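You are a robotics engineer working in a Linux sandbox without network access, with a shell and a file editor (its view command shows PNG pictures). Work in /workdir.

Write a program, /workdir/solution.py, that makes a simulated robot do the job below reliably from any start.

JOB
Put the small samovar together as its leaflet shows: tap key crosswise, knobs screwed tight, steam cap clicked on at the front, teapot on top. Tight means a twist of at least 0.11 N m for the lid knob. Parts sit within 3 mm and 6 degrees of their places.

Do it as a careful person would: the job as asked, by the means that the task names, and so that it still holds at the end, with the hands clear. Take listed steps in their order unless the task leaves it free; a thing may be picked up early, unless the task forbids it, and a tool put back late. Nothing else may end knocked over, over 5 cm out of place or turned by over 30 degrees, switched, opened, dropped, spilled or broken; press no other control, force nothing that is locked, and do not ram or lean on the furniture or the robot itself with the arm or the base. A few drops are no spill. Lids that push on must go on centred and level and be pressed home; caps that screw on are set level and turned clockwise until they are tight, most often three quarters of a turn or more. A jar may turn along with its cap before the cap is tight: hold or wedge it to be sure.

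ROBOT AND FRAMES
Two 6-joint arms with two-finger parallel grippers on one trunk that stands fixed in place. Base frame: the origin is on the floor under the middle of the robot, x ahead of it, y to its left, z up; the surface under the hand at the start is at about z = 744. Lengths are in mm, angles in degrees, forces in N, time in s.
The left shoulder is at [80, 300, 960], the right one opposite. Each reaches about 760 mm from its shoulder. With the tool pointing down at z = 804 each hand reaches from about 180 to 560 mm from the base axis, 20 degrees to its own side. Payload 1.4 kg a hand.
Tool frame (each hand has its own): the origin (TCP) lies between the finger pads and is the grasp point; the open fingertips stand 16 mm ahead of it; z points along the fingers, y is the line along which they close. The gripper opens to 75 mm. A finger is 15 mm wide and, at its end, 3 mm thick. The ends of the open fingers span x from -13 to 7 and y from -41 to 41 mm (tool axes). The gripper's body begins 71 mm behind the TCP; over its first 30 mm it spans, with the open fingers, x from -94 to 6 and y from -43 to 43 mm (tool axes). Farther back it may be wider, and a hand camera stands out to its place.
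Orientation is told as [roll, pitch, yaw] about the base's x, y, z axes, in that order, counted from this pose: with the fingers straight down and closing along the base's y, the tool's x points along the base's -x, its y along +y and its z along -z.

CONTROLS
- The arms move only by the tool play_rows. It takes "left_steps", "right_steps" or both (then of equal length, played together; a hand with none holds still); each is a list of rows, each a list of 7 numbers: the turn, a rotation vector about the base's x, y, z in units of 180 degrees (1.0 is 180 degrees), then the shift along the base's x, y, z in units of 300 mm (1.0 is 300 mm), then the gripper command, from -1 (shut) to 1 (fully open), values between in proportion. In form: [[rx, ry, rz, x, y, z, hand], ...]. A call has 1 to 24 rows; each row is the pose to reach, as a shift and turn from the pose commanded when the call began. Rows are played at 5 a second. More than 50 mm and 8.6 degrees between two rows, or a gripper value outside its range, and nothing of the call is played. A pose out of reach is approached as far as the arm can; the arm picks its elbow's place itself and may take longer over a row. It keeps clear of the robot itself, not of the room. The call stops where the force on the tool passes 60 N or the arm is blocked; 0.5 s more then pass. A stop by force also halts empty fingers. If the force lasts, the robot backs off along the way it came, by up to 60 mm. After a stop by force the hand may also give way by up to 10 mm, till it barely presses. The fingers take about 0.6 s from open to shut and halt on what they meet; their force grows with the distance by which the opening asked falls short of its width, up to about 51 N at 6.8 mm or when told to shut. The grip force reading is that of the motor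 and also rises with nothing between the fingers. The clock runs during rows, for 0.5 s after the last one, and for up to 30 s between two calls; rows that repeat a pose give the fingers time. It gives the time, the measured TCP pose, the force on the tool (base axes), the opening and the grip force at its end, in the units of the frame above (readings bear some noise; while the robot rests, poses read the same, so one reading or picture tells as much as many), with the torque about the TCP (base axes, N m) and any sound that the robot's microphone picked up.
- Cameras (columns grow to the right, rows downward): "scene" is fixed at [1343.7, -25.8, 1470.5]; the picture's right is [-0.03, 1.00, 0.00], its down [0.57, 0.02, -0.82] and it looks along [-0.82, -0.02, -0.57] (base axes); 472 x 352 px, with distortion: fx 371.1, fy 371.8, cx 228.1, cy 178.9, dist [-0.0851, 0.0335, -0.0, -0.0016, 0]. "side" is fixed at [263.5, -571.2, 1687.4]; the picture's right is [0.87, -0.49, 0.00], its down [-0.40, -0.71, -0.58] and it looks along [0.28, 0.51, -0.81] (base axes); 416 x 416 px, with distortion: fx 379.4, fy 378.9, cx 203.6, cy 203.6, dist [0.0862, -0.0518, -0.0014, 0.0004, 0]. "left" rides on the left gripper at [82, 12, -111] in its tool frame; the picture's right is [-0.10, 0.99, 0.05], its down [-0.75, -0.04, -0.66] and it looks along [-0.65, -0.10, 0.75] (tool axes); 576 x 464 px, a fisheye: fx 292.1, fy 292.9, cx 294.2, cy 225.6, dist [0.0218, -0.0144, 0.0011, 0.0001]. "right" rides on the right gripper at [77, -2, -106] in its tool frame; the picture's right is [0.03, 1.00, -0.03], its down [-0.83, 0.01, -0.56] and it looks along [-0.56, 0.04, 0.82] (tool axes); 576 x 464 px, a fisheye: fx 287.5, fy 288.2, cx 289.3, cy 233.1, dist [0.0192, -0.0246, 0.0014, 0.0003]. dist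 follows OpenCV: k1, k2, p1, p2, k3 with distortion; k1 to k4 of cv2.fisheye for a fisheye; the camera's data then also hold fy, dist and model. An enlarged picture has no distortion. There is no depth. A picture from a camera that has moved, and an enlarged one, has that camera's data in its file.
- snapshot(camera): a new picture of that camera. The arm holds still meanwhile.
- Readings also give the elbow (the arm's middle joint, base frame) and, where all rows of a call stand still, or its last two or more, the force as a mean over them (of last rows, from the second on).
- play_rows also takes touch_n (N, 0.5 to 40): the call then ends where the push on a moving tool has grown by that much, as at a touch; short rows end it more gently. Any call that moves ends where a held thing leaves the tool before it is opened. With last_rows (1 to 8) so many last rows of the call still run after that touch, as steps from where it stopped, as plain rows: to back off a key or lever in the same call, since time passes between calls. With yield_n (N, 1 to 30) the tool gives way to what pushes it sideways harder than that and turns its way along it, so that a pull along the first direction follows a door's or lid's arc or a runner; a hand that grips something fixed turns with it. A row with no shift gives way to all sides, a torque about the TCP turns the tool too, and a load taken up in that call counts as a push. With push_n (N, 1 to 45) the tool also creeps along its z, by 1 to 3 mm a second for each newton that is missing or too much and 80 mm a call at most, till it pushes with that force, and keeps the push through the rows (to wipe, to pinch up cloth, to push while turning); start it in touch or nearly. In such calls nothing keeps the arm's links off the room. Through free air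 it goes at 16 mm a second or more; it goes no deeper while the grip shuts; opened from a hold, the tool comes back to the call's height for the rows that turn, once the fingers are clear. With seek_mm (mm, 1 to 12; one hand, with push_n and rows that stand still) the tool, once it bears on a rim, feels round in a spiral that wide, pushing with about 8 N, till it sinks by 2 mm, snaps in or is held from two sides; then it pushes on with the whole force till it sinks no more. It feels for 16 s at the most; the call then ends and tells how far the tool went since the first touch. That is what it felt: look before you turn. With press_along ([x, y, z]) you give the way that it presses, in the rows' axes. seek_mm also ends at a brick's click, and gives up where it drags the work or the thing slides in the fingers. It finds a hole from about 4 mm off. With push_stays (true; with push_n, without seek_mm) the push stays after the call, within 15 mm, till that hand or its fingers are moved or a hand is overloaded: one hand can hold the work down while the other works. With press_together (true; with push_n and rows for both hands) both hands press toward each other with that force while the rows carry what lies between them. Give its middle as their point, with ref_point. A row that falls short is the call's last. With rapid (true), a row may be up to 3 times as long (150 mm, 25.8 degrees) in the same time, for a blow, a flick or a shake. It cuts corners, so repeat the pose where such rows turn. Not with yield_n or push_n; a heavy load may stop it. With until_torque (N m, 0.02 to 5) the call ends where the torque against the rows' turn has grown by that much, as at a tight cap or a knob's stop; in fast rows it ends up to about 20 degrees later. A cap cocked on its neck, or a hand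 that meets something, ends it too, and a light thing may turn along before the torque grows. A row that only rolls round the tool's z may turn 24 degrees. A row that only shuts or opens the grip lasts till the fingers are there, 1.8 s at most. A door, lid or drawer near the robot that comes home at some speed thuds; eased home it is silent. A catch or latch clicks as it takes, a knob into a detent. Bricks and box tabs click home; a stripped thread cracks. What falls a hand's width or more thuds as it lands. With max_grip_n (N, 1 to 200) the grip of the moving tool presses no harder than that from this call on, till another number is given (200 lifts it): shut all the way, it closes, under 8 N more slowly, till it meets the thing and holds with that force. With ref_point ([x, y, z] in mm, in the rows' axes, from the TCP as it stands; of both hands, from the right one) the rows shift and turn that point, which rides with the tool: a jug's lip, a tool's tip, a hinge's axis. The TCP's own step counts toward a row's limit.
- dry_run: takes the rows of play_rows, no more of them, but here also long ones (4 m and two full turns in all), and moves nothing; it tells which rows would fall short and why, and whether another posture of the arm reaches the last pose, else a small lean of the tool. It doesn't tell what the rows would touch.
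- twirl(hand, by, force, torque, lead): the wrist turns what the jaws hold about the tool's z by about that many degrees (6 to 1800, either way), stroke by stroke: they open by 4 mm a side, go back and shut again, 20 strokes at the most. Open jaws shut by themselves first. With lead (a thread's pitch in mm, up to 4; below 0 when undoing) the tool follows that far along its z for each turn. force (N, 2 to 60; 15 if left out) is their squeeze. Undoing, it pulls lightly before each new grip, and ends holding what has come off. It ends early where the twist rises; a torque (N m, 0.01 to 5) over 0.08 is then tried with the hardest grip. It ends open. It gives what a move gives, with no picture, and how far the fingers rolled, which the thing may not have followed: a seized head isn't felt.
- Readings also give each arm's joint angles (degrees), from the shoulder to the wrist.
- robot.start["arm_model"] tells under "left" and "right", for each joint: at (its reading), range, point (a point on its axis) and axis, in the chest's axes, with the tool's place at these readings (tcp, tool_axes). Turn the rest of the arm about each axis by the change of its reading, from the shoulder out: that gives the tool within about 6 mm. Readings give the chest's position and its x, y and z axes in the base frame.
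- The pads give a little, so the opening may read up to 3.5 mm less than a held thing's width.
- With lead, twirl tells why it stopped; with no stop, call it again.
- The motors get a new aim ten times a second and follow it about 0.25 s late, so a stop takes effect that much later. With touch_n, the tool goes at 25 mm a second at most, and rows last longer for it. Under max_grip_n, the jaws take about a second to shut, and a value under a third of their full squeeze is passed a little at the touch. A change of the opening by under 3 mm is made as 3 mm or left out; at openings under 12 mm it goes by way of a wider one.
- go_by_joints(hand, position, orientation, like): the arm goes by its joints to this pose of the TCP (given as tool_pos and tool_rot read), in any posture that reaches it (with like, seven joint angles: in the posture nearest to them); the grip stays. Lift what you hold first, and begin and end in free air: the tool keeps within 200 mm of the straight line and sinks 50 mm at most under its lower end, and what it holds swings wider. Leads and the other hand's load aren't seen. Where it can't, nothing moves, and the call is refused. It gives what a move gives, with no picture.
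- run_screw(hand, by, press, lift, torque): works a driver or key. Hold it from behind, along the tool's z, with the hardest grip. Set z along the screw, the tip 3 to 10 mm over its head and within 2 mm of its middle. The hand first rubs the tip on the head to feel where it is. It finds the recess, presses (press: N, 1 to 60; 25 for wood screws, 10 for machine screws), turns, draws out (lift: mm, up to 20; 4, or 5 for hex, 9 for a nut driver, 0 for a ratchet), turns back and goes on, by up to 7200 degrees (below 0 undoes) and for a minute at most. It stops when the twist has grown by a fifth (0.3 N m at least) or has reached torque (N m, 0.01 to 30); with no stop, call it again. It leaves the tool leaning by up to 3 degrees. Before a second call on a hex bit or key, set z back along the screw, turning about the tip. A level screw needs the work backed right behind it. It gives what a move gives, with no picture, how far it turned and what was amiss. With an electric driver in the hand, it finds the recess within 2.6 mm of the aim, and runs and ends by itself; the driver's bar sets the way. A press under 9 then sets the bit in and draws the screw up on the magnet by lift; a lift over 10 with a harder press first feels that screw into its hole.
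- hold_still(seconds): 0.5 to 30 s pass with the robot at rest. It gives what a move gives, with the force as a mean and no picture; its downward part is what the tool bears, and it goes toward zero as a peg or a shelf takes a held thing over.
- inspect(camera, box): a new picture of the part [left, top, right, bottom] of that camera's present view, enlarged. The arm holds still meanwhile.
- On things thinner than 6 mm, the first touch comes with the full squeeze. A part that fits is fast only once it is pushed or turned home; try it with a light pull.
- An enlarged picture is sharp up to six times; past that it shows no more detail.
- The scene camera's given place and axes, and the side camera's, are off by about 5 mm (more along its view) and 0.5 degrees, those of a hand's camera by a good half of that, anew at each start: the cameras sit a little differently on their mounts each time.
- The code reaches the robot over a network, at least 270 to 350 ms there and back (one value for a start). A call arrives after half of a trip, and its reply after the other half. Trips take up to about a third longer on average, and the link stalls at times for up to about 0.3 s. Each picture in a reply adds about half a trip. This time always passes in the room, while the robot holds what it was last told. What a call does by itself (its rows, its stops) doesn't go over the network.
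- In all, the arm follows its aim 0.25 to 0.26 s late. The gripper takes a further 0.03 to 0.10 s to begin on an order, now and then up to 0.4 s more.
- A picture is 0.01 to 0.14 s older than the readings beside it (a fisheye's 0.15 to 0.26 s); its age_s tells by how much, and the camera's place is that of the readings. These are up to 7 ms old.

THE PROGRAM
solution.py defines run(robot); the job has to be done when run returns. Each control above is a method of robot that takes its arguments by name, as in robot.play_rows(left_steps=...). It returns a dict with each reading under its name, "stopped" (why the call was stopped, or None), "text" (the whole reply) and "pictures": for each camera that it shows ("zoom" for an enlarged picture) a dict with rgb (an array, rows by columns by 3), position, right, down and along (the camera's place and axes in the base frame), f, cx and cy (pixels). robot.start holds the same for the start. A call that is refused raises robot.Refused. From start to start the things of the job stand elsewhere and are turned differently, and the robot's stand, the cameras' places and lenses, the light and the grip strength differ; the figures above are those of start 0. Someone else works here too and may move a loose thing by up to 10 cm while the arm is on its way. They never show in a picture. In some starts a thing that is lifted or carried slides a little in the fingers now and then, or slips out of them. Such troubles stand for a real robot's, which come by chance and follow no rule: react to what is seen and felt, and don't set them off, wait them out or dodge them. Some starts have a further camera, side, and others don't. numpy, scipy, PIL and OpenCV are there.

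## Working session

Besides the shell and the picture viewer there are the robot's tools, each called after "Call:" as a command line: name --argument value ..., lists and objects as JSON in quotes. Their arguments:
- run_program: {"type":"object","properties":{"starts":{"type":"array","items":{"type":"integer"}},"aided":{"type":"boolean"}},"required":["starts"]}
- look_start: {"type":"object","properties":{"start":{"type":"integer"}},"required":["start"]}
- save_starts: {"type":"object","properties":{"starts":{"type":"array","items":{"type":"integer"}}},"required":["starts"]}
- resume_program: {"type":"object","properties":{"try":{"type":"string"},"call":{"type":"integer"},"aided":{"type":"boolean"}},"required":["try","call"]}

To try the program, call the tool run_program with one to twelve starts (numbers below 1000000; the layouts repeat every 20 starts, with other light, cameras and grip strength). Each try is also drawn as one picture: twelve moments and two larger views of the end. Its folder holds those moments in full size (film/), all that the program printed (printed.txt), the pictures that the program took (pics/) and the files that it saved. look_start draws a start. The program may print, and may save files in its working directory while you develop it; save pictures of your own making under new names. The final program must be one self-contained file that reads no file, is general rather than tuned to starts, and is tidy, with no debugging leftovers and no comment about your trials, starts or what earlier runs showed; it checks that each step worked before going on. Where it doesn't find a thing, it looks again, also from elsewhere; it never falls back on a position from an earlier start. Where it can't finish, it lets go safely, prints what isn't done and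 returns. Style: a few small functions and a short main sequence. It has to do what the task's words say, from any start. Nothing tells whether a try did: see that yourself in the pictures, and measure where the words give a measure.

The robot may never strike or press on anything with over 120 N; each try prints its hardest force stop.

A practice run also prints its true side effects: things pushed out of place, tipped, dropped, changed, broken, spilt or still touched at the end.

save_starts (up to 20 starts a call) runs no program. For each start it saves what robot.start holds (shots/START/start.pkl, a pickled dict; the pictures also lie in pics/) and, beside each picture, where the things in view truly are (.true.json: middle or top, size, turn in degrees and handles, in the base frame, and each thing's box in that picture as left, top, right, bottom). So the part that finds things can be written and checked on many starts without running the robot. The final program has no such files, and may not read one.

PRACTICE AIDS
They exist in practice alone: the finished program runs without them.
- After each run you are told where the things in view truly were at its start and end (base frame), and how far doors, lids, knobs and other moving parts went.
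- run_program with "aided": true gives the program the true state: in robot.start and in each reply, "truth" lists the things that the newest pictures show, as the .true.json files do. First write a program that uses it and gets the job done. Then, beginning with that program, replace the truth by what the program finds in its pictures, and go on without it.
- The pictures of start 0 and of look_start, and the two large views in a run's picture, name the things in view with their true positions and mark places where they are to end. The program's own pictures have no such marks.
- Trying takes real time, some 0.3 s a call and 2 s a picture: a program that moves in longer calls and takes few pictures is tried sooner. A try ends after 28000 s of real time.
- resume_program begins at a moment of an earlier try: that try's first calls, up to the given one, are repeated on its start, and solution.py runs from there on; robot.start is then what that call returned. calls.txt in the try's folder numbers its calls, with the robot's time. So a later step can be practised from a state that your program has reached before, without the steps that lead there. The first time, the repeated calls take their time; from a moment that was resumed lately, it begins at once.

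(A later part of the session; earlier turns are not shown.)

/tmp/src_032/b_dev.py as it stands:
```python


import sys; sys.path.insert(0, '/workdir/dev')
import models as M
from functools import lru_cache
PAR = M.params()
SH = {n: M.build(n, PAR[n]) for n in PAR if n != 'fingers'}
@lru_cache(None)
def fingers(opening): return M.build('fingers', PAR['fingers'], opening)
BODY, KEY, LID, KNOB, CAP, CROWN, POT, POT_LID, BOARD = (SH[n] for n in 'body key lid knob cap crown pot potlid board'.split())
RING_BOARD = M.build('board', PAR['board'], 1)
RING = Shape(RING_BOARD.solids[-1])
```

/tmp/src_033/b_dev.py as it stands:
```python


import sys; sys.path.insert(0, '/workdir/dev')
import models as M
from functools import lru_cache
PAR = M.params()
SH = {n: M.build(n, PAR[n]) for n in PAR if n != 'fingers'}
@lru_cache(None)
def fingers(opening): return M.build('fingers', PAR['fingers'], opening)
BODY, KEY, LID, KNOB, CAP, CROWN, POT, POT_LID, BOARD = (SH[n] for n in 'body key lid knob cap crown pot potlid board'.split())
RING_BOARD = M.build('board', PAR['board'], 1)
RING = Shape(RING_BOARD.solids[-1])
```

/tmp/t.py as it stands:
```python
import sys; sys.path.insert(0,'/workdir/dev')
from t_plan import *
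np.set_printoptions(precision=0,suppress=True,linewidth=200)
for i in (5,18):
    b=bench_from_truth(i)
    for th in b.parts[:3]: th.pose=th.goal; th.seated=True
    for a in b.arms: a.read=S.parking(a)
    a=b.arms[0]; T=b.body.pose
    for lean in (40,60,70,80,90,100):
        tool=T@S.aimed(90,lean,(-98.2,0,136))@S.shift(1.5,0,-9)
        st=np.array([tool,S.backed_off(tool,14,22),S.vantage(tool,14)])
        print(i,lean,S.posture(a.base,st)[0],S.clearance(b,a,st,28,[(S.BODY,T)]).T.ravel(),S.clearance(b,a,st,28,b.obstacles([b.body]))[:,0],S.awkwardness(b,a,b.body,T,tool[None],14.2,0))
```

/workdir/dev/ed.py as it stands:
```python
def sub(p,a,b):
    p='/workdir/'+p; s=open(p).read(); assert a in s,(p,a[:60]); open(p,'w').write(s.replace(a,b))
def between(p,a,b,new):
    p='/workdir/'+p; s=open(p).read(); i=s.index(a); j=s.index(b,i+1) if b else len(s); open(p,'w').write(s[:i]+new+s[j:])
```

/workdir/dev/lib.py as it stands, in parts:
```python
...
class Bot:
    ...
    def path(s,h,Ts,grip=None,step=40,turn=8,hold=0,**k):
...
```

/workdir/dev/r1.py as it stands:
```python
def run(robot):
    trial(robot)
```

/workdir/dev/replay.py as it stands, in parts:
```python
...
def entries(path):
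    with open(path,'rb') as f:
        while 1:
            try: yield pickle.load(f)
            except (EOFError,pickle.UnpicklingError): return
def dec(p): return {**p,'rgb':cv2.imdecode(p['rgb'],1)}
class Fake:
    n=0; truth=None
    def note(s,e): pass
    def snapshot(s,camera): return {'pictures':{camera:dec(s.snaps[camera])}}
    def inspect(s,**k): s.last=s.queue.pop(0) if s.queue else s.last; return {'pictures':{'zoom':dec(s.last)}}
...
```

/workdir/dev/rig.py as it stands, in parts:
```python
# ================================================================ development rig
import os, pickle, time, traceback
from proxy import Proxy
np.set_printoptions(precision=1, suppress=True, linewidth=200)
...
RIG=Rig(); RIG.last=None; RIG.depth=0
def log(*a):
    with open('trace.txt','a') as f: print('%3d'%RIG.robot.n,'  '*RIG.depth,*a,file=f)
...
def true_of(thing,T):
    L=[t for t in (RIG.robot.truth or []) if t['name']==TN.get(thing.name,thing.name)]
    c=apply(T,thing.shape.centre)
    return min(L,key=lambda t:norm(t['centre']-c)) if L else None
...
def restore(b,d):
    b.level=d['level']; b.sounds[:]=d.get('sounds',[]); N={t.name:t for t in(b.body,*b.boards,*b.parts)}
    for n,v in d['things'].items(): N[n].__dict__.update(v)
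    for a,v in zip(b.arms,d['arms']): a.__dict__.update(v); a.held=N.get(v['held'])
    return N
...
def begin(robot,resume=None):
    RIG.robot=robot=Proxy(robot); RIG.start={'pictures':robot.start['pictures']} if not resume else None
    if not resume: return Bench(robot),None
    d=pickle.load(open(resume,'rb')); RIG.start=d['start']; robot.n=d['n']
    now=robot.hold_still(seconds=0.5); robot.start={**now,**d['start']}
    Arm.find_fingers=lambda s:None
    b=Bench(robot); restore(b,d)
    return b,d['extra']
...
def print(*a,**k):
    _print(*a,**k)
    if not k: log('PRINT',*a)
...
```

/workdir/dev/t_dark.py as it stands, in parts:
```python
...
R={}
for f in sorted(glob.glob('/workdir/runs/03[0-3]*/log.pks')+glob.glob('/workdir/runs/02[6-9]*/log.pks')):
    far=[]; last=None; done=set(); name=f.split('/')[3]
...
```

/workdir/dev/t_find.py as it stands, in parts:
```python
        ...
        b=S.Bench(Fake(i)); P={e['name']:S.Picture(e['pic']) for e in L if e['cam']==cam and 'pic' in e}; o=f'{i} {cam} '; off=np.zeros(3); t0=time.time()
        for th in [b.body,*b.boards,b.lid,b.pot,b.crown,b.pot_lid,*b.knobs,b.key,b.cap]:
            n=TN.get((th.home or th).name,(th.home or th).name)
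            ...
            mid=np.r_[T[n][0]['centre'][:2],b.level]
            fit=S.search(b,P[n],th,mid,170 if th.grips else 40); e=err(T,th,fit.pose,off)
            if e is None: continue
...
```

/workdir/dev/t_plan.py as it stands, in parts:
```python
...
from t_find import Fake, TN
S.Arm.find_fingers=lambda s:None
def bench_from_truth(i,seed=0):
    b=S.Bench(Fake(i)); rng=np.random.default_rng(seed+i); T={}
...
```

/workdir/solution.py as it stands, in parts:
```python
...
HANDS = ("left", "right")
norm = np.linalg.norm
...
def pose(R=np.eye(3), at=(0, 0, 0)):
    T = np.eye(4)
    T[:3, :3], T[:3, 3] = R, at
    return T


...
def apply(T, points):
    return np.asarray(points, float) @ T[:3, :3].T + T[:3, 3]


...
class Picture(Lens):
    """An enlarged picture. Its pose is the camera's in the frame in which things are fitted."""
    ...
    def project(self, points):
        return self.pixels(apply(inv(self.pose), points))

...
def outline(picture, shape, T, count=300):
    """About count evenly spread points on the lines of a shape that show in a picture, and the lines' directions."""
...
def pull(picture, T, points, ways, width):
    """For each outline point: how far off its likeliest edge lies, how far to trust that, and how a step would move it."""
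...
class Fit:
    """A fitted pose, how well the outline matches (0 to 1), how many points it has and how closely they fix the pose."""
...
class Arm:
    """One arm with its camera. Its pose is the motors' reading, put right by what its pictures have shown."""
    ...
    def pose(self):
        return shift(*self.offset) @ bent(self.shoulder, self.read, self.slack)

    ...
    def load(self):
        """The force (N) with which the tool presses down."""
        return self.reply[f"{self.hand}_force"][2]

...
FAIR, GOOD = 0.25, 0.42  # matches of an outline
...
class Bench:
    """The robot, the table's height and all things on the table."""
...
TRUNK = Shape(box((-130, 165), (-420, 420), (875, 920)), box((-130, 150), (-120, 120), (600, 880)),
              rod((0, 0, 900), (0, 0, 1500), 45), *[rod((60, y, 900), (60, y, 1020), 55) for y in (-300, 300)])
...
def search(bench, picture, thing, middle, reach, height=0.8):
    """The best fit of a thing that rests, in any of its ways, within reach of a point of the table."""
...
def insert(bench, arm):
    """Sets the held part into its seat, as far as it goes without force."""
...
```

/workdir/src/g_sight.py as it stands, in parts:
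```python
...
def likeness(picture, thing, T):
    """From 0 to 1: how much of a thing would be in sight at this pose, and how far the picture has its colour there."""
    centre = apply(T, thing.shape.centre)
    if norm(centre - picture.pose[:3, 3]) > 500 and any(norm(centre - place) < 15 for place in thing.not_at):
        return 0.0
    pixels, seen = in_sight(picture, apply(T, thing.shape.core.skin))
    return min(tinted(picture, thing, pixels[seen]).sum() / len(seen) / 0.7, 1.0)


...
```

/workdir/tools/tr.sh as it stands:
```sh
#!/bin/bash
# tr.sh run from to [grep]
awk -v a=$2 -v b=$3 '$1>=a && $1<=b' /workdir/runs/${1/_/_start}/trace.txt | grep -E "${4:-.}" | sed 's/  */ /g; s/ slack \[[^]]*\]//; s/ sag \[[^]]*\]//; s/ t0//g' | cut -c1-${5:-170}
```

```bash
cd /workdir && mv src/b_dev.py dev/b_dev_old.py && cat > tools/build.sh <<'E'
#!/bin/bash
cd /workdir
cat src/[a-z]_*.py "$@" > solution.py
python -c "import solution"
E
python - <<'E'
import sys; sys.path.insert(0,'/workdir/dev')
from ed import sub
sub('dev/rig.py',"import os, pickle, time, traceback\n","""import os, pickle, time, traceback, sys
sys.path.insert(0,'/workdir/dev')
class M:
    def draw(pic,items,crop=None,size=480):
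        k=size/max(pic.rgb.shape[:2]); im=cv2.resize(pic.rgb,None,fx=k,fy=k,interpolation=cv2.INTER_AREA if k<1 else cv2.INTER_CUBIC)
        for shape,T in items:
            P,W=outline(pic,shape,T,350)
            if not len(P): continue
            off,tr,_=pull(pic,T,P,W,1.0)
            for q,t in zip(pic.project(apply(T,P)),tr):
                cv2.circle(im,tuple(int(x) for x in np.round(((q+.5)*k-.5)*16)),14,(0,255,0) if t>.3 else (255,0,255),-1,cv2.LINE_AA,4)
        return im
""")
sub('dev/t_find.py',"170 if th.grips else 40","170 if th.parent else 40")
sub('dev/t_find.py',"[b.body,*b.boards,b.lid","[b.body,b.lid")
sub('dev/t_find.py',"            if bad:\n","            if 0:\n")
sub('dev/t_find.py',"class Fake:","S.Arm.find_fingers=lambda s:None\nclass Fake:")
E
tools/build.sh dev/rig.py dev/r1.py; cat > dev/t_surv.py <<'E'
from replay import *
for f in sorted(glob.glob('/workdir/runs/03[0-3]*/log.pks'))[int(sys.argv[1])::2]:
    R=Fake(); R.snaps={}; R.queue=[]; T=[]
    i=int(f.split('start')[1].split('/')[0])
    for e in entries(f):
        if e['call']=='snapshot': R.snaps[e['cam']]=e['pic']; R.start={**e['st'],'pictures':{}}
        if e['call']=='inspect' and e['cam'] not in HANDS: R.queue.append(e); T+=e.get('truth') or []
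        if e['call']=='see': break
    if len(R.snaps)<2 or not T: continue
    RIG.robot=R; R.truth=T; b=Bench(R); restore(b,pickle.load(open(sorted(glob.glob(f.replace('log.pks','cp_*')))[0],'rb')))
    for t in b.parts: t.pose=None
    o=f[14:25]
    for th in sorted(b.parts,key=lambda t:-t.shape.radius):
        best=Fit(np.eye(4))
        for e in R.queue:
            p=Picture(dec(e['pic'])); place=np.r_[th.home.pose[:2,3],b.level]; p.blockers=[(TRUNK,np.eye(4))]
            if e['n']>R.queue[0]['n']+(7 if any(q['cam']=='side' for q in R.queue) else 3) and norm(p.project(place)-p.size/2)<90 and best.match<GOOD:
                best=max(best,search(b,p,th,place,175),key=lambda f:f.match)
        t=true_of(th,best.pose); d=norm((apply(best.pose,th.shape.centre)-t['centre'])[:2]) if t else 0
        if best.match>FAIR: th.pose=best.pose
        o+=' %s %.2f%s'%(th.name[-3:].strip(),best.match,'!'*int(d>28))
    print(o,flush=True)
E
cd dev; time (python t_surv.py 0 > /tmp/h0 2>&1 & python t_surv.py 1 > /tmp/h1 2>&1; wait; cat /tmp/h0 /tmp/h1)
```

```text
032_start62 lid 0.62 pot 0.42 own 0.57 key 0.46 lid 0.80 b 1 0.47 b 2 0.46 cap 0.51
032_start64 lid 0.64 pot 0.55 own 0.43 key 0.42 lid 0.68 b 1 0.60 b 2 0.57 cap 0.51
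032_start70 lid 0.62 pot 0.47 own 0.53 key 0.25 lid 0.73 b 1 0.56 b 2 0.53 cap 0.63
032_start74 lid 0.60 pot 0.55 own 0.62 key 0.43 lid 0.85 b 1 0.49 b 2 0.48 cap 0.57
032_start77 lid 0.51 pot 0.47 own 0.51 key 0.36 lid 0.76 b 1 0.35 b 2 0.43 cap 0.54
032_start79 lid 0.63 pot 0.47 own 0.58 key 0.38 lid 0.76 b 1 0.47 b 2 0.46 cap 0.55
033_start62 lid 0.62 pot 0.43 own 0.57 key 0.46 lid 0.80 b 1 0.47 b 2 0.46 cap 0.50
033_start71 lid 0.00! pot 0.49 own 0.56 key 0.16! lid 0.76 b 1 0.20! b 2 0.20! cap 0.63
033_start80 lid 0.58 pot 0.51 own 0.53 key 0.43 lid 0.77 b 1 0.49 b 2 0.44 cap 0.45
033_start87 lid 0.60 pot 0.51 own 0.51 key 0.43 lid 0.60 b 1 0.54 b 2 0.48 cap 0.56
033_start89 lid 0.61 pot 0.43 own 0.62 key 0.41 lid 0.76 b 1 0.55 b 2 0.53 cap 0.61
033_start93 lid 0.55 pot 0.51 own 0.59 key 0.35 lid 0.80 b 1 0.54 b 2 0.44 cap 0.55
032_start61 lid 0.47 pot 0.48 own 0.60 key 0.41 lid 0.74 b 1 0.49 b 2 0.39! cap 0.61
032_start63 lid 0.57 pot 0.49 own 0.56 key 0.43 lid 0.79 b 1 0.50 b 2 0.44 cap 0.59
032_start66 lid 0.60 pot 0.54 own 0.58 key 0.41 lid 0.84 b 1 0.44 b 2 0.42 cap 0.44
032_start71 lid 0.59 pot 0.49 own 0.55 key 0.37 lid 0.77 b 1 0.46 b 2 0.41 cap 0.47
032_start76 lid 0.60 pot 0.53 own 0.57 key 0.39 lid 0.75 b 1 0.46 b 2 0.46 cap 0.67
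032_start78 lid 0.60 pot 0.52 own 0.61 key 0.44 lid 0.73 b 1 0.51 b 2 0.43 cap 0.55
033_start61 lid 0.48 pot 0.48 own 0.59 key 0.42 lid 0.74 b 1 0.48 b 2 0.37! cap 0.61
033_start64 lid 0.64 pot 0.55 own 0.46 key 0.42 lid 0.69 b 1 0.60 b 2 0.57 cap 0.46
033_start74 lid 0.61 pot 0.55 own 0.62 key 0.44 lid 0.86 b 1 0.48 b 2 0.49 cap 0.58
033_start85 lid 0.62 pot 0.48 own 0.59 key 0.38 lid 0.82 b 1 0.50 b 2 0.46 cap 0.43
033_start88 lid 0.60 pot 0.52 own 0.55 key 0.42 lid 0.74 b 1 0.52 b 2 0.42 cap 0.59
033_start92 lid 0.58 pot 0.49 own 0.65 key 0.40 lid 0.69 b 1 0.58 b 2 0.46 cap 0.57
real	1m56.419s
user	3m43.251s
sys	0m0.234s
```

```bash
cd /workdir/dev && sed "s/03\[0-3\]\*/033_start[67]1/; s/\[int(sys.argv\[1\])::2\]//; s/best=max(best,search(b,p,th,place,175),key=lambda f:f.match)/q=search(b,p,th,place,175); best=max(best,q,key=lambda f:f.match); IM.append(M.draw(p,[(th.shape,q.pose)],size=700)) if th is b.knobs[1] else 0; print(e['n'],q.match) if th is b.knobs[1] else 0/; s/^from replay import \*/from replay import *\nIM=[]/" t_surv.py > /tmp/t.py; echo "tile(IM[:2],'/tmp/o.jpg',2,1)" >> /tmp/t.py; PYTHONPATH=. python /tmp/t.py; cd ..; tools/tr.sh 033_71 0 20 'find|board'
```

```text
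 11 lid board 
 13 teapot board err[-6.6 -9.0 2.8] yaw-4 tilt0/0
 14 find lid 0.60 err[-2.0 -7.6 2.2] yaw-0 tilt0/0
 15 find teapot 0.48 err[-4.2 -7.6 3.1] yaw-0 tilt0/0
 15 find crown 0.56 err[-3.5 -8.2 2.7] yaw0 tilt0/0
 16 find tap key 0.36 err[-3.2 -7.5 2.5] yaw-0 tilt0/0
 16 find teapot lid 0.75 err[-3.6 -9.0 2.9] yaw0 tilt0/0
 16 find lid knob 1 0.45 err[-3.0 -8.2 2.7] yaw0 tilt0/0
 16 find lid knob 2 0.44 err[-5.4 1.7 -3.1] yaw0 tilt88/0
 16 find steam cap 0.60 err[-3.4 -7.6 2.2] yaw0 tilt0/0Traceback (most recent call last):
  File "/tmp/t.py", line 1, in <module>
    from replay import *
  File "/workdir/dev/replay.py", line 4, in <module>
    import solution as S
  File "/workdir/solution.py", line 13, in <module>
    import cv2
ModuleNotFoundError: No module named 'cv2'
```

View /tmp/o.jpg

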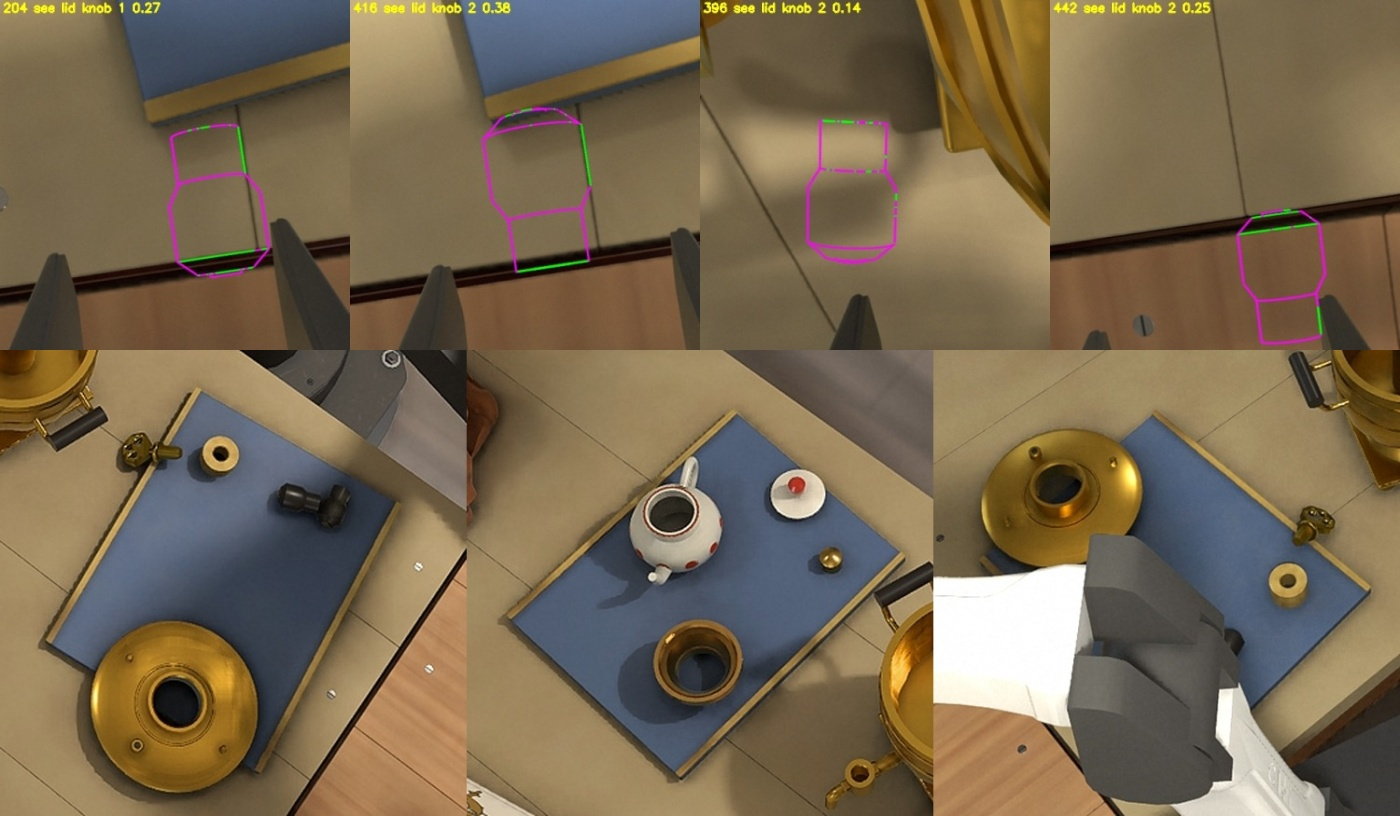

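```bash
cd /workdir/dev && cp /tmp/t.py t_tmp.py && python t_tmp.py
```

```text
15 0.37429701583213587
17 0.25103381546345066
033_start61 lid 0.48 pot 0.48 own 0.59 key 0.42 lid 0.74 b 1 0.48 b 2 0.37! cap 0.61
16 0.19718885082105667
033_start71 lid 0.00! pot 0.49 own 0.56 key 0.16! lid 0.76 b 1 0.20! b 2 0.20! cap 0.63
```

View /tmp/o.jpg

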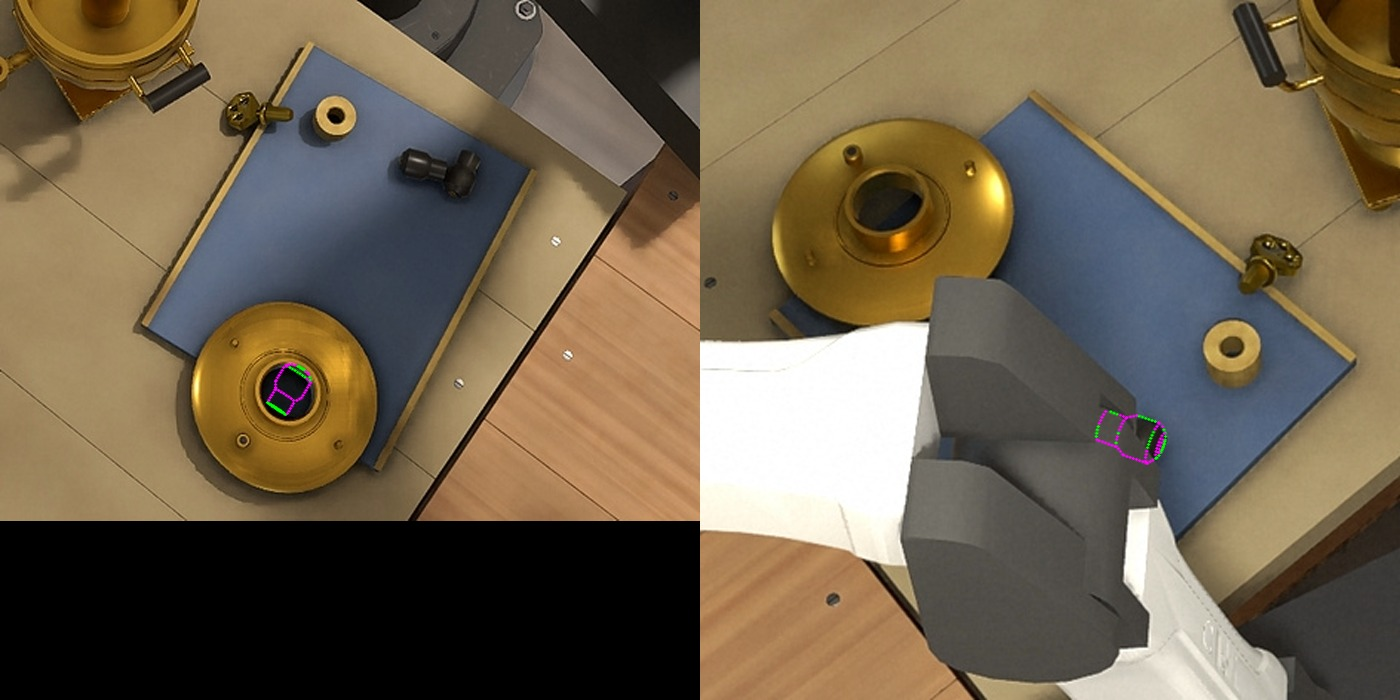

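```bash
cd /workdir && python - <<'E'
import sys; sys.path.insert(0,'/workdir/dev')
from ed import sub
sub('src/g_sight.py','''        return 0.0
''','''        return 0.0
    if any(norm(centre - apply(place, shape.centre)) < 0.4 * shape.radius for shape, place in picture.blockers):
        return 0.0
''')
E
tools/build.sh dev/rig.py dev/r1.py
```

```text
(no output)
```

Call:
run_program --starts '[61,64,80,88,89,92,65,67,68,72,73,75]' --aided true

```text
start 61: the program ran to its end; ended at 2332 s after 864 calls; force stops 0; side effects: none; picture: runs/037_start61/film.png
truly, at the start (base frame, mm): small samovar middle [479.0, 29.0, 839.0], turned 84.0 degrees; tap key middle [389.0, 163.0, 756.0], turned 32.0 degrees; small samovar lid middle [517.0, 345.0, 764.0], turned 98.0 degrees; samovar crown middle [589.0, -146.0, 767.0], turned -173.0 degrees; spotted teapot middle [533.0, -260.0, 778.0], turned -140.0 degrees; spotted teapot lid middle [429.0, -231.0, 763.0], turned 178.0 degrees; lid knob middle [295.0, 301.0, 759.0], turned 114.0 degrees; lid knob middle [315.0, 277.0, 759.0], turned 37.0 degrees; steam cap middle [443.0, -164.0, 757.0], turned -134.0 degrees; teapot board middle [539.0, -211.0, 745.0], turned -80.0 degrees; samovar lid board middle [405.0, 286.0, 754.0], turned -69.0 degrees; orange t-shirt middle [674.0, -487.0, 771.0], its own corners (two of the hem, then the upper outer ends) [[698.0, -563.0, 740.0], [672.0, -495.0, 740.0], [758.0, -415.0, 740.0], [613.0, -559.0, 740.0]], the middle of its top edge [675.0, -401.0, 744.0], 21% lying open
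truly, at the end (base frame, mm): small samovar middle [478.0, 36.0, 839.0], turned 91.0 degrees; tap key middle [547.0, 37.0, 834.0], turned -90.0 degrees; small samovar lid middle [444.0, 36.0, 900.0], turned 92.0 degrees; samovar crown middle [445.0, 36.0, 935.0], turned -164.0 degrees; spotted teapot middle [444.0, 37.0, 977.0], turned 92.0 degrees; spotted teapot lid middle [443.0, 37.0, 1015.0], turned -152.0 degrees; lid knob middle [442.0, 89.0, 916.0], turned 21.0 degrees; lid knob middle [446.0, -17.0, 916.0], turned 160.0 degrees; steam cap middle [492.0, 38.0, 908.0], turned 137.0 degrees
crown: no grasp of the crown is in reach
The samovar is put together.

start 64: the program ran to its end; ended at 1456 s after 547 calls; force stops 0; side effects: none; picture: runs/037_start64/film.png
truly, at the start (base frame, mm): small samovar middle [412.0, -231.0, 832.0], turned -101.0 degrees; tap key middle [315.0, 17.0, 772.0], turned -110.0 degrees; small samovar lid middle [461.0, 8.0, 758.0], turned -74.0 degrees; samovar crown middle [395.0, -426.0, 761.0], turned -163.0 degrees; spotted teapot middle [237.0, -468.0, 772.0], turned -39.0 degrees; spotted teapot lid middle [337.0, -542.0, 757.0], turned -96.0 degrees; lid knob middle [341.0, 126.0, 753.0], turned -49.0 degrees; lid knob middle [308.0, 65.0, 753.0], turned 78.0 degrees; steam cap middle [193.0, -379.0, 751.0], turned -151.0 degrees; teapot board middle [272.0, -463.0, 739.0], turned -109.0 degrees; samovar lid board middle [412.0, 47.0, 748.0], turned -106.0 degrees; samovar leaflet middle [652.0, -494.0, 866.0], turned -112.0 degrees
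truly, at the end (base frame, mm): small samovar middle [437.0, -217.0, 832.0], turned -101.0 degrees; tap key middle [368.0, -203.0, 828.0], turned -101.0 degrees; small samovar lid middle [468.0, -222.0, 894.0], turned -101.0 degrees; samovar crown middle [395.0, -426.0, 761.0], turned -163.0 degrees; spotted teapot middle [237.0, -468.0, 772.0], turned -39.0 degrees; spotted teapot lid middle [337.0, -543.0, 757.0], turned -96.0 degrees; lid knob middle [458.0, -274.0, 910.0], turned -12.0 degrees; lid knob middle [479.0, -170.0, 910.0], turned -56.0 degrees; steam cap middle [190.0, -377.0, 751.0], turned -150.0 degrees; orange t-shirt middle [274.0, -757.0, 765.0], its own corners (two of the hem, then the upper outer ends) [[258.0, -835.0, 734.0], [269.0, -763.0, 734.0], [382.0, -735.0, 734.0], [186.0, -790.0, 734.0]], the middle of its top edge [318.0, -682.0, 738.0], 21% lying open; teapot board middle [272.0, -463.0, 739.0], turned -109.0 degrees
steam cap: the right arm has stopped short: stopped in row 10 (right hand): the arm was blocked; the commanded pose is now the measured one
steam cap: the right arm has stopped short: stopped in row 19 (right hand): the arm was blocked (forearm on something outside); the commanded pose is now the measured one
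steam cap: the right arm has stopped short: stopped in row 4 (right hand): the arm was blocked (forearm on something outside); the commanded pose is now the measured one
steam cap: the right arm has stopped short: stopped in row 4 (right hand): the arm was blocked (forearm on something outside); the commanded pose is now the measured one
steam cap: enough
Giving up enough
Not done: steam cap, crown, teapot, teapot lid

start 80: the program ran to its end; ended at 2394 s after 905 calls; force stops 0; side effects: none; picture: runs/037_start80/film.png
truly, at the start (base frame, mm): small samovar middle [527.0, -11.0, 843.0], turned -101.0 degrees; tap key middle [468.0, 226.0, 781.0], turned -64.0 degrees; small samovar lid middle [633.0, 226.0, 769.0], turned 46.0 degrees; samovar crown middle [596.0, -220.0, 772.0], turned 166.0 degrees; spotted teapot middle [445.0, -308.0, 783.0], turned 128.0 degrees; spotted teapot lid middle [536.0, -271.0, 768.0], turned 12.0 degrees; lid knob middle [537.0, 381.0, 764.0], turned 166.0 degrees; lid knob middle [503.0, 326.0, 764.0], turned 84.0 degrees; steam cap middle [367.0, -210.0, 762.0], turned 10.0 degrees; teapot board middle [466.0, -268.0, 750.0], turned -94.0 degrees; samovar lid board middle [570.0, 275.0, 759.0], turned -109.0 degrees; orange t-shirt middle [518.0, -563.0, 775.0], its own corners (two of the hem, then the upper outer ends) [[512.0, -642.0, 745.0], [514.0, -569.0, 745.0], [623.0, -529.0, 745.0], [434.0, -606.0, 745.0]], the middle of its top edge [553.0, -483.0, 749.0], 21% lying open
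truly, at the end (base frame, mm): small samovar middle [543.0, -15.0, 843.0], turned -99.0 degrees; tap key middle [474.0, -4.0, 838.0], turned -98.0 degrees; small samovar lid middle [573.0, -20.0, 905.0], turned -101.0 degrees; samovar crown middle [573.0, -20.0, 940.0], turned -165.0 degrees; spotted teapot middle [574.0, -21.0, 982.0], turned -101.0 degrees; spotted teapot lid middle [573.0, -20.0, 1020.0], turned 39.0 degrees; lid knob middle [563.0, -72.0, 920.0], turned 176.0 degrees; lid knob middle [583.0, 32.0, 920.0], turned 146.0 degrees; steam cap middle [526.0, -11.0, 912.0], turned 50.0 degrees; orange t-shirt middle [518.0, -563.0, 775.0], its own corners (two of the hem, then the upper outer ends) [[512.0, -642.0, 745.0], [514.0, -569.0, 745.0], [623.0, -529.0, 745.0], [434.0, -606.0, 745.0]], the middle of its top edge [553.0, -483.0, 749.0], 21% lying open
lid knob 2: no grasp of the lid knob 2 is in reach
steam cap: the left arm has stopped short: stopped in row 7 (left hand): the arm was blocked; the commanded pose is now the measured one
The samovar is put together.

start 88: the program ran to its end; ended at 2338 s after 864 calls; force stops 0; side effects: none; picture: runs/037_start88/film.png
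truly, at the start (base frame, mm): small samovar middle [459.0, -144.0, 830.0], turned -79.0 degrees; tap key middle [332.0, 97.0, 768.0], turned 34.0 degrees; small samovar lid middle [500.0, 194.0, 755.0], turned 166.0 degrees; samovar crown middle [500.0, -348.0, 758.0], turned -93.0 degrees; spotted teapot middle [376.0, -357.0, 769.0], turned 16.0 degrees; spotted teapot lid middle [497.0, -424.0, 754.0], turned 83.0 degrees; lid knob middle [364.0, 253.0, 757.0], turned 129.0 degrees; lid knob middle [352.0, 187.0, 751.0], turned 11.0 degrees; steam cap middle [328.0, -279.0, 749.0], turned -76.0 degrees; teapot board middle [379.0, -358.0, 736.0], turned -107.0 degrees; samovar lid board middle [439.0, 178.0, 745.0], turned -94.0 degrees
truly, at the end (base frame, mm): small samovar middle [471.0, -137.0, 830.0], turned -76.0 degrees; tap key middle [404.0, -154.0, 825.0], turned -75.0 degrees; small samovar lid middle [502.0, -129.0, 891.0], turned -77.0 degrees; samovar crown middle [503.0, -129.0, 926.0], turned -55.0 degrees; spotted teapot middle [502.0, -130.0, 968.0], turned -76.0 degrees; spotted teapot lid middle [501.0, -130.0, 1006.0], turned 112.0 degrees; lid knob middle [490.0, -77.0, 907.0], turned 101.0 degrees; lid knob middle [515.0, -181.0, 907.0], turned -75.0 degrees; steam cap middle [456.0, -140.0, 899.0], turned -63.0 degrees; orange t-shirt middle [410.0, -655.0, 762.0], its own corners (two of the hem, then the upper outer ends) [[406.0, -734.0, 732.0], [405.0, -662.0, 732.0], [514.0, -618.0, 731.0], [327.0, -701.0, 731.0]], the middle of its top edge [442.0, -575.0, 735.0], 21% lying open; teapot board middle [379.0, -358.0, 736.0], turned -107.0 degrees
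The samovar is put together.

start 89: the program ran to its end; ended at 246 s after 111 calls; force stops 0; side effects: none; picture: runs/037_start89/film.png
truly, at the start (base frame, mm): small samovar middle [391.0, -86.0, 830.0], turned 90.0 degrees; tap key middle [325.0, 96.0, 768.0], turned 100.0 degrees; small samovar lid middle [503.0, 169.0, 755.0], turned 69.0 degrees; samovar crown middle [404.0, -325.0, 758.0], turned -111.0 degrees; spotted teapot middle [276.0, -352.0, 769.0], turned -111.0 degrees; spotted teapot lid middle [396.0, -402.0, 754.0], turned -123.0 degrees; lid knob middle [348.0, 232.0, 751.0], turned -57.0 degrees; lid knob middle [334.0, 192.0, 757.0], turned -90.0 degrees; steam cap middle [221.0, -250.0, 749.0], turned 23.0 degrees; samovar lid board middle [424.0, 161.0, 745.0], turned -103.0 degrees; teapot board middle [296.0, -349.0, 736.0], turned -103.0 degrees
truly, at the end (base frame, mm): small samovar middle [403.0, -159.0, 830.0], turned 48.0 degrees; tap key middle [331.0, 90.0, 768.0], turned 100.0 degrees; small samovar lid middle [503.0, 169.0, 755.0], turned 69.0 degrees; samovar crown middle [404.0, -325.0, 758.0], turned -111.0 degrees; spotted teapot middle [276.0, -352.0, 769.0], turned -111.0 degrees; spotted teapot lid middle [396.0, -402.0, 754.0], turned -123.0 degrees; lid knob middle [350.0, 233.0, 751.0], turned 31.0 degrees; lid knob middle [334.0, 192.0, 757.0], turned -90.0 degrees; steam cap middle [221.0, -250.0, 749.0], turned 23.0 degrees; orange t-shirt middle [300.0, -628.0, 762.0], its own corners (two of the hem, then the upper outer ends) [[287.0, -706.0, 732.0], [294.0, -634.0, 732.0], [407.0, -602.0, 731.0], [213.0, -664.0, 731.0]], the middle of its top edge [340.0, -551.0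, 735.0], 21% lying open; teapot board middle [296.0, -349.0, 736.0], turned -103.0 degrees
tap key: the samovar is not where it was
tap key: the left arm has stopped short: out of reach
tap key: the left arm has stopped short: out of reach
tap key: the left arm has stopped short: out of reach
tap key: enough
Giving up enough
Not done: tap key, lid, lid knob 1, lid knob 2, steam cap, crown, teapot, teapot lid

start 92: the program ran to its end; ended at 1918 s after 743 calls; force stops 0; side effects: none; picture: runs/037_start92/film.png
truly, at the start (base frame, mm): small samovar middle [466.0, -224.0, 839.0], turned -90.0 degrees; tap key middle [402.0, -57.0, 778.0], turned 59.0 degrees; small samovar lid middle [615.0, -53.0, 765.0], turned -166.0 degrees; samovar crown middle [558.0, -496.0, 768.0], turned 74.0 degrees; spotted teapot middle [419.0, -495.0, 779.0], turned -122.0 degrees; spotted teapot lid middle [487.0, -427.0, 764.0], turned 154.0 degrees; lid knob middle [428.0, 78.0, 760.0], turned 80.0 degrees; lid knob middle [454.0, 11.0, 766.0], turned -121.0 degrees; steam cap middle [387.0, -374.0, 758.0], turned 58.0 degrees; teapot board middle [435.0, -479.0, 746.0], turned -129.0 degrees
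truly, at the end (base frame, mm): small samovar middle [405.0, -201.0, 839.0], turned -91.0 degrees; tap key middle [335.0, -201.0, 835.0], turned 93.0 degrees; small samovar lid middle [437.0, -201.0, 901.0], turned -88.0 degrees; samovar crown middle [436.0, -202.0, 936.0], turned 120.0 degrees; spotted teapot middle [437.0, -202.0, 978.0], turned -88.0 degrees; spotted teapot lid middle [437.0, -202.0, 1016.0], turned -178.0 degrees; lid knob middle [435.0, -148.0, 917.0], turned 125.0 degrees; lid knob middle [438.0, -254.0, 917.0], turned -129.0 degrees; steam cap middle [389.0, -203.0, 909.0], turned 65.0 degrees; orange t-shirt middle [404.0, -754.0, 772.0], its own corners (two of the hem, then the upper outer ends) [[391.0, -832.0, 741.0], [399.0, -760.0, 741.0], [511.0, -727.0, 741.0], [317.0, -790.0, 741.0]], the middle of its top edge [444.0, -677.0, 745.0], 21% lying open; teapot board middle [435.0, -479.0, 746.0], turned -129.0 degrees
lid knob 2: no grasp of the lid knob 2 is in reach
The samovar is put together.

start 65: the program ran to its end; ended at 2665 s after 991 calls; force stops 0; side effects: none; picture: runs/037_start65/film.png
truly, at the start (base frame, mm): small samovar middle [511.0, -179.0, 837.0], turned -110.0 degrees; tap key middle [424.0, 63.0, 775.0], turned 172.0 degrees; small samovar lid middle [613.0, 40.0, 762.0], turned 92.0 degrees; samovar crown middle [545.0, -407.0, 765.0], turned 28.0 degrees; spotted teapot middle [452.0, -474.0, 776.0], turned -153.0 degrees; spotted teapot lid middle [602.0, -491.0, 761.0], turned -68.0 degrees; lid knob middle [450.0, 208.0, 763.0], turned 65.0 degrees; lid knob middle [435.0, 174.0, 763.0], turned 28.0 degrees; steam cap middle [371.0, -385.0, 755.0], turned -57.0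 degrees; teapot board middle [479.0, -432.0, 743.0], turned -91.0 degrees; samovar lid board middle [531.0, 103.0, 752.0], turned -116.0 degrees
truly, at the end (base frame, mm): small samovar middle [484.0, -148.0, 837.0], turned -115.0 degrees; tap key middle [421.0, -119.0, 832.0], turned 65.0 degrees; small samovar lid middle [513.0, -161.0, 898.0], turned -114.0 degrees; samovar crown middle [513.0, -162.0, 933.0], turned 60.0 degrees; spotted teapot middle [514.0, -163.0, 975.0], turned -114.0 degrees; spotted teapot lid middle [513.0, -163.0, 1013.0], turned -32.0 degrees; lid knob middle [491.0, -210.0, 914.0], turned 53.0 degrees; lid knob middle [535.0, -113.0, 914.0], turned -20.0 degrees; steam cap middle [469.0, -142.0, 906.0], turned -51.0 degrees; orange t-shirt middle [509.0, -732.0, 769.0], its own corners (two of the hem, then the upper outer ends) [[505.0, -811.0, 738.0], [505.0, -738.0, 738.0], [613.0, -694.0, 738.0], [427.0, -777.0, 738.0]], the middle of its top edge [541.0, -651.0, 742.0], 21% lying open; teapot board middle [479.0, -432.0, 743.0], turned -91.0 degrees
lid: no grasp of the lid is in reach
lid: it has slipped out of the fingers
lid knob 2: no grasp of the lid knob 2 is in reach
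The samovar is put together.

start 67: the program ran to its end; ended at 1910 s after 729 calls; force stops 0; side effects: none; picture: runs/037_start67/film.png
truly, at the start (base frame, mm): small samovar middle [367.0, -39.0, 843.0], turned -79.0 degrees; tap key middle [324.0, 175.0, 781.0], turned 24.0 degrees; small samovar lid middle [478.0, 247.0, 768.0], turned -15.0 degrees; samovar crown middle [479.0, -227.0, 771.0], turned -111.0 degrees; spotted teapot middle [355.0, -268.0, 782.0], turned -103.0 degrees; spotted teapot lid middle [498.0, -299.0, 767.0], turned -90.0 degrees; lid knob middle [329.0, 312.0, 764.0], turned -44.0 degrees; lid knob middle [308.0, 262.0, 770.0], turned 151.0 degrees; steam cap middle [317.0, -190.0, 762.0], turned 83.0 degrees; teapot board middle [389.0, -263.0, 749.0], turned -89.0 degrees; orange t-shirt middle [453.0, -548.0, 775.0], its own corners (two of the hem, then the upper outer ends) [[460.0, -627.0, 745.0], [450.0, -556.0, 744.0], [551.0, -497.0, 744.0], [378.0, -605.0, 744.0]], the middle of its top edge [474.0, -464.0, 748.0], 21% lying open; samovar leaflet middle [728.0, -192.0, 876.0], turned -102.0 degrees; samovar lid board middle [393.0, 258.0, 758.0], turned -89.0 degrees
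truly, at the end (base frame, mm): small samovar middle [367.0, -35.0, 843.0], turned -80.0 degrees; tap key middle [299.0, -47.0, 838.0], turned -79.0 degrees; small samovar lid middle [400.0, -30.0, 904.0], turned -79.0 degrees; samovar crown middle [400.0, -30.0, 939.0], turned -83.0 degrees; spotted teapot middle [402.0, -30.0, 981.0], turned -79.0 degrees; spotted teapot lid middle [402.0, -30.0, 1019.0], turned -51.0 degrees; lid knob middle [390.0, 22.0, 920.0], turned 144.0 degrees; lid knob middle [411.0, -82.0, 920.0], turned 153.0 degrees; steam cap middle [353.0, -39.0, 912.0], turned 29.0 degrees; orange t-shirt middle [453.0, -548.0, 775.0], its own corners (two of the hem, then the upper outer ends) [[460.0, -627.0, 745.0], [450.0, -556.0, 744.0], [551.0, -497.0, 744.0], [378.0, -605.0, 744.0]], the middle of its top edge [474.0, -464.0, 748.0], 21% lying open
The samovar is put together.

start 68: the program ran to its end; ended at 2275 s after 822 calls; force stops 0; side effects: none; picture: runs/037_start68/film.png
truly, at the start (base frame, mm): small samovar middle [459.0, -144.0, 830.0], turned -79.0 degrees; tap key middle [332.0, 97.0, 768.0], turned 34.0 degrees; small samovar lid middle [500.0, 194.0, 755.0], turned 166.0 degrees; samovar crown middle [500.0, -348.0, 758.0], turned -93.0 degrees; spotted teapot middle [376.0, -357.0, 769.0], turned 16.0 degrees; spotted teapot lid middle [497.0, -424.0, 754.0], turned 83.0 degrees; lid knob middle [364.0, 253.0, 757.0], turned 129.0 degrees; lid knob middle [358.0, 165.0, 751.0], turned 8.0 degrees; steam cap middle [328.0, -279.0, 749.0], turned -76.0 degrees; samovar lid board middle [439.0, 178.0, 745.0], turned -94.0 degrees; teapot board middle [379.0, -358.0, 736.0], turned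 -107.0 degrees
truly, at the end (base frame, mm): small samovar middle [459.0, -142.0, 830.0], turned -78.0 degrees; tap key middle [391.0, -156.0, 825.0], turned -78.0 degrees; small samovar lid middle [490.0, -134.0, 891.0], turned -78.0 degrees; samovar crown middle [490.0, -135.0, 926.0], turned -70.0 degrees; spotted teapot middle [489.0, -133.0, 968.0], turned -78.0 degrees; spotted teapot lid middle [489.0, -133.0, 1006.0], turned 124.0 degrees; lid knob middle [501.0, -186.0, 907.0], turned 93.0 degrees; lid knob middle [479.0, -83.0, 907.0], turned 170.0 degrees; steam cap middle [443.0, -144.0, 899.0], turned -69.0 degrees; orange t-shirt middle [410.0, -655.0, 762.0], its own corners (two of the hem, then the upper outer ends) [[406.0, -734.0, 732.0], [405.0, -662.0, 732.0], [514.0, -618.0, 731.0], [327.0, -701.0, 731.0]], the middle of its top edge [442.0, -575.0, 735.0], 21% lying open
lid knob 1: the fingers have met something
The samovar is put together.

start 72: the program ran to its end; ended at 1998 s after 760 calls; force stops 0; side effects: none; picture: runs/037_start72/film.png
truly, at the start (base frame, mm): small samovar middle [466.0, -224.0, 839.0], turned -90.0 degrees; tap key middle [402.0, -57.0, 778.0], turned 59.0 degrees; small samovar lid middle [615.0, -53.0, 765.0], turned -166.0 degrees; samovar crown middle [558.0, -496.0, 768.0], turned 74.0 degrees; spotted teapot middle [419.0, -495.0, 779.0], turned -122.0 degrees; spotted teapot lid middle [487.0, -427.0, 764.0], turned 154.0 degrees; lid knob middle [428.0, 78.0, 760.0], turned 80.0 degrees; lid knob middle [454.0, 11.0, 766.0], turned -121.0 degrees; steam cap middle [387.0, -374.0, 758.0], turned 58.0 degrees; teapot board middle [435.0, -479.0, 746.0], turned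 -129.0 degrees
truly, at the end (base frame, mm): small samovar middle [459.0, -227.0, 839.0], turned -90.0 degrees; tap key middle [390.0, -227.0, 835.0], turned 91.0 degrees; small samovar lid middle [491.0, -227.0, 901.0], turned -89.0 degrees; samovar crown middle [491.0, -226.0, 936.0], turned 123.0 degrees; spotted teapot middle [490.0, -227.0, 978.0], turned -89.0 degrees; spotted teapot lid middle [490.0, -226.0, 1016.0], turned -174.0 degrees; lid knob middle [490.0, -174.0, 917.0], turned 120.0 degrees; lid knob middle [491.0, -280.0, 917.0], turned -86.0 degrees; steam cap middle [443.0, -227.0, 909.0], turned 72.0 degrees; orange t-shirt middle [404.0, -754.0, 772.0], its own corners (two of the hem, then the upper outer ends) [[391.0, -832.0, 741.0], [399.0, -760.0, 741.0], [511.0, -727.0, 741.0], [317.0, -790.0, 741.0]], the middle of its top edge [444.0, -677.0, 745.0], 21% lying open; teapot board middle [435.0, -479.0, 746.0], turned -129.0 degrees
The samovar is put together.

start 73: the program ran to its end; ended at 1920 s after 725 calls; force stops 0; side effects: none; picture: runs/037_start73/film.png
truly, at the start (base frame, mm): small samovar middle [402.0, 95.0, 843.0], turned -97.0 degrees; tap key middle [300.0, 275.0, 781.0], turned 84.0 degrees; small samovar lid middle [496.0, 378.0, 768.0], turned 166.0 degrees; samovar crown middle [496.0, -115.0, 771.0], turned 99.0 degrees; spotted teapot middle [427.0, -165.0, 782.0], turned 143.0 degrees; spotted teapot lid middle [525.0, -187.0, 767.0], turned -113.0 degrees; lid knob middle [288.0, 442.0, 764.0], turned -171.0 degrees; lid knob middle [294.0, 359.0, 764.0], turned -154.0 degrees; steam cap middle [343.0, -96.0, 762.0], turned 175.0 degrees; teapot board middle [436.0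, -153.0, 749.0], turned -82.0 degrees; orange t-shirt middle [522.0, -428.0, 775.0], its own corners (two of the hem, then the upper outer ends) [[535.0, -506.0, 745.0], [519.0, -435.0, 745.0], [615.0, -368.0, 744.0], [452.0, -491.0, 744.0]], the middle of its top edge [536.0, -342.0, 748.0], 21% lying open; samovar lid board middle [374.0, 373.0, 758.0], turned -79.0 degrees; samovar leaflet middle [755.0, -75.0, 876.0], turned -78.0 degrees
truly, at the end (base frame, mm): small samovar middle [399.0, 94.0, 843.0], turned -97.0 degrees; tap key middle [330.0, 103.0, 838.0], turned 83.0 degrees; small samovar lid middle [431.0, 90.0, 904.0], turned -97.0 degrees; samovar crown middle [430.0, 89.0, 939.0], turned 100.0 degrees; spotted teapot middle [429.0, 90.0, 981.0], turned -96.0 degrees; spotted teapot lid middle [430.0, 90.0, 1019.0], turned -76.0 degrees; lid knob middle [424.0, 37.0, 920.0], turned -145.0 degrees; lid knob middle [437.0, 142.0, 920.0], turned 159.0 degrees; steam cap middle [383.0, 95.0, 912.0], turned -159.0 degrees; samovar lid board middle [374.0, 373.0, 758.0], turned -79.0 degrees
The samovar is put together.

start 75: the program ran to its end; ended at 1169 s after 449 calls; force stops 0; side effects: none; picture: runs/037_start75/film.png
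truly, at the start (base frame, mm): small samovar middle [435.0, 30.0, 848.0], turned -85.0 degrees; tap key middle [275.0, 298.0, 786.0], turned -109.0 degrees; small samovar lid middle [456.0, 344.0, 773.0], turned 109.0 degrees; samovar crown middle [498.0, -205.0, 776.0], turned -52.0 degrees; spotted teapot middle [387.0, -202.0, 787.0], turned -25.0 degrees; spotted teapot lid middle [304.0, -236.0, 772.0], turned 170.0 degrees; lid knob middle [274.0, 416.0, 775.0], turned -151.0 degrees; lid knob middle [283.0, 361.0, 775.0], turned -25.0 degrees; steam cap middle [303.0, -167.0, 767.0], turned 26.0 degrees; samovar lid board middle [380.0, 330.0, 763.0], turned -92.0 degrees; teapot board middle [412.0, -201.0, 754.0], turned -92.0 degrees; orange t-shirt middle [485.0, -494.0, 780.0], its own corners (two of the hem, then the upper outer ends) [[495.0, -572.0, 750.0], [482.0, -501.0, 750.0], [581.0, -438.0, 749.0], [412.0, -553.0, 749.0]], the middle of its top edge [503.0, -409.0, 753.0], 21% lying open; samovar leaflet middle [730.0, -116.0, 881.0], turned -74.0 degrees
truly, at the end (base frame, mm): small samovar middle [435.0, 31.0, 848.0], turned -87.0 degrees; tap key middle [365.0, 28.0, 843.0], turned -85.0 degrees; small samovar lid middle [466.0, 34.0, 909.0], turned -76.0 degrees; samovar crown middle [498.0, -205.0, 776.0], turned -52.0 degrees; spotted teapot middle [387.0, -202.0, 787.0], turned -25.0 degrees; spotted teapot lid middle [304.0, -236.0, 772.0], turned 170.0 degrees; lid knob middle [482.0, 81.0, 925.0], turned 38.0 degrees; lid knob middle [453.0, 85.0, 925.0], turned -2.0 degrees; steam cap middle [303.0, -167.0, 767.0], turned 26.0 degrees; orange t-shirt middle [485.0, -494.0, 780.0], its own corners (two of the hem, then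 the upper outer ends) [[495.0, -572.0, 750.0], [482.0, -501.0, 750.0], [581.0, -438.0, 749.0], [412.0, -553.0, 749.0]], the middle of its top edge [503.0, -409.0, 753.0], 21% lying open
lid knob 2: the fingers have met something
lid knob 2: it is not to be seen on its seat
lid knob 2: it is not to be seen on its seat
lid knob 2: it is not where it was
lid knob 2: enough
Giving up enough
Not done: lid knob 2, steam cap, crown, teapot, teapot lid
```

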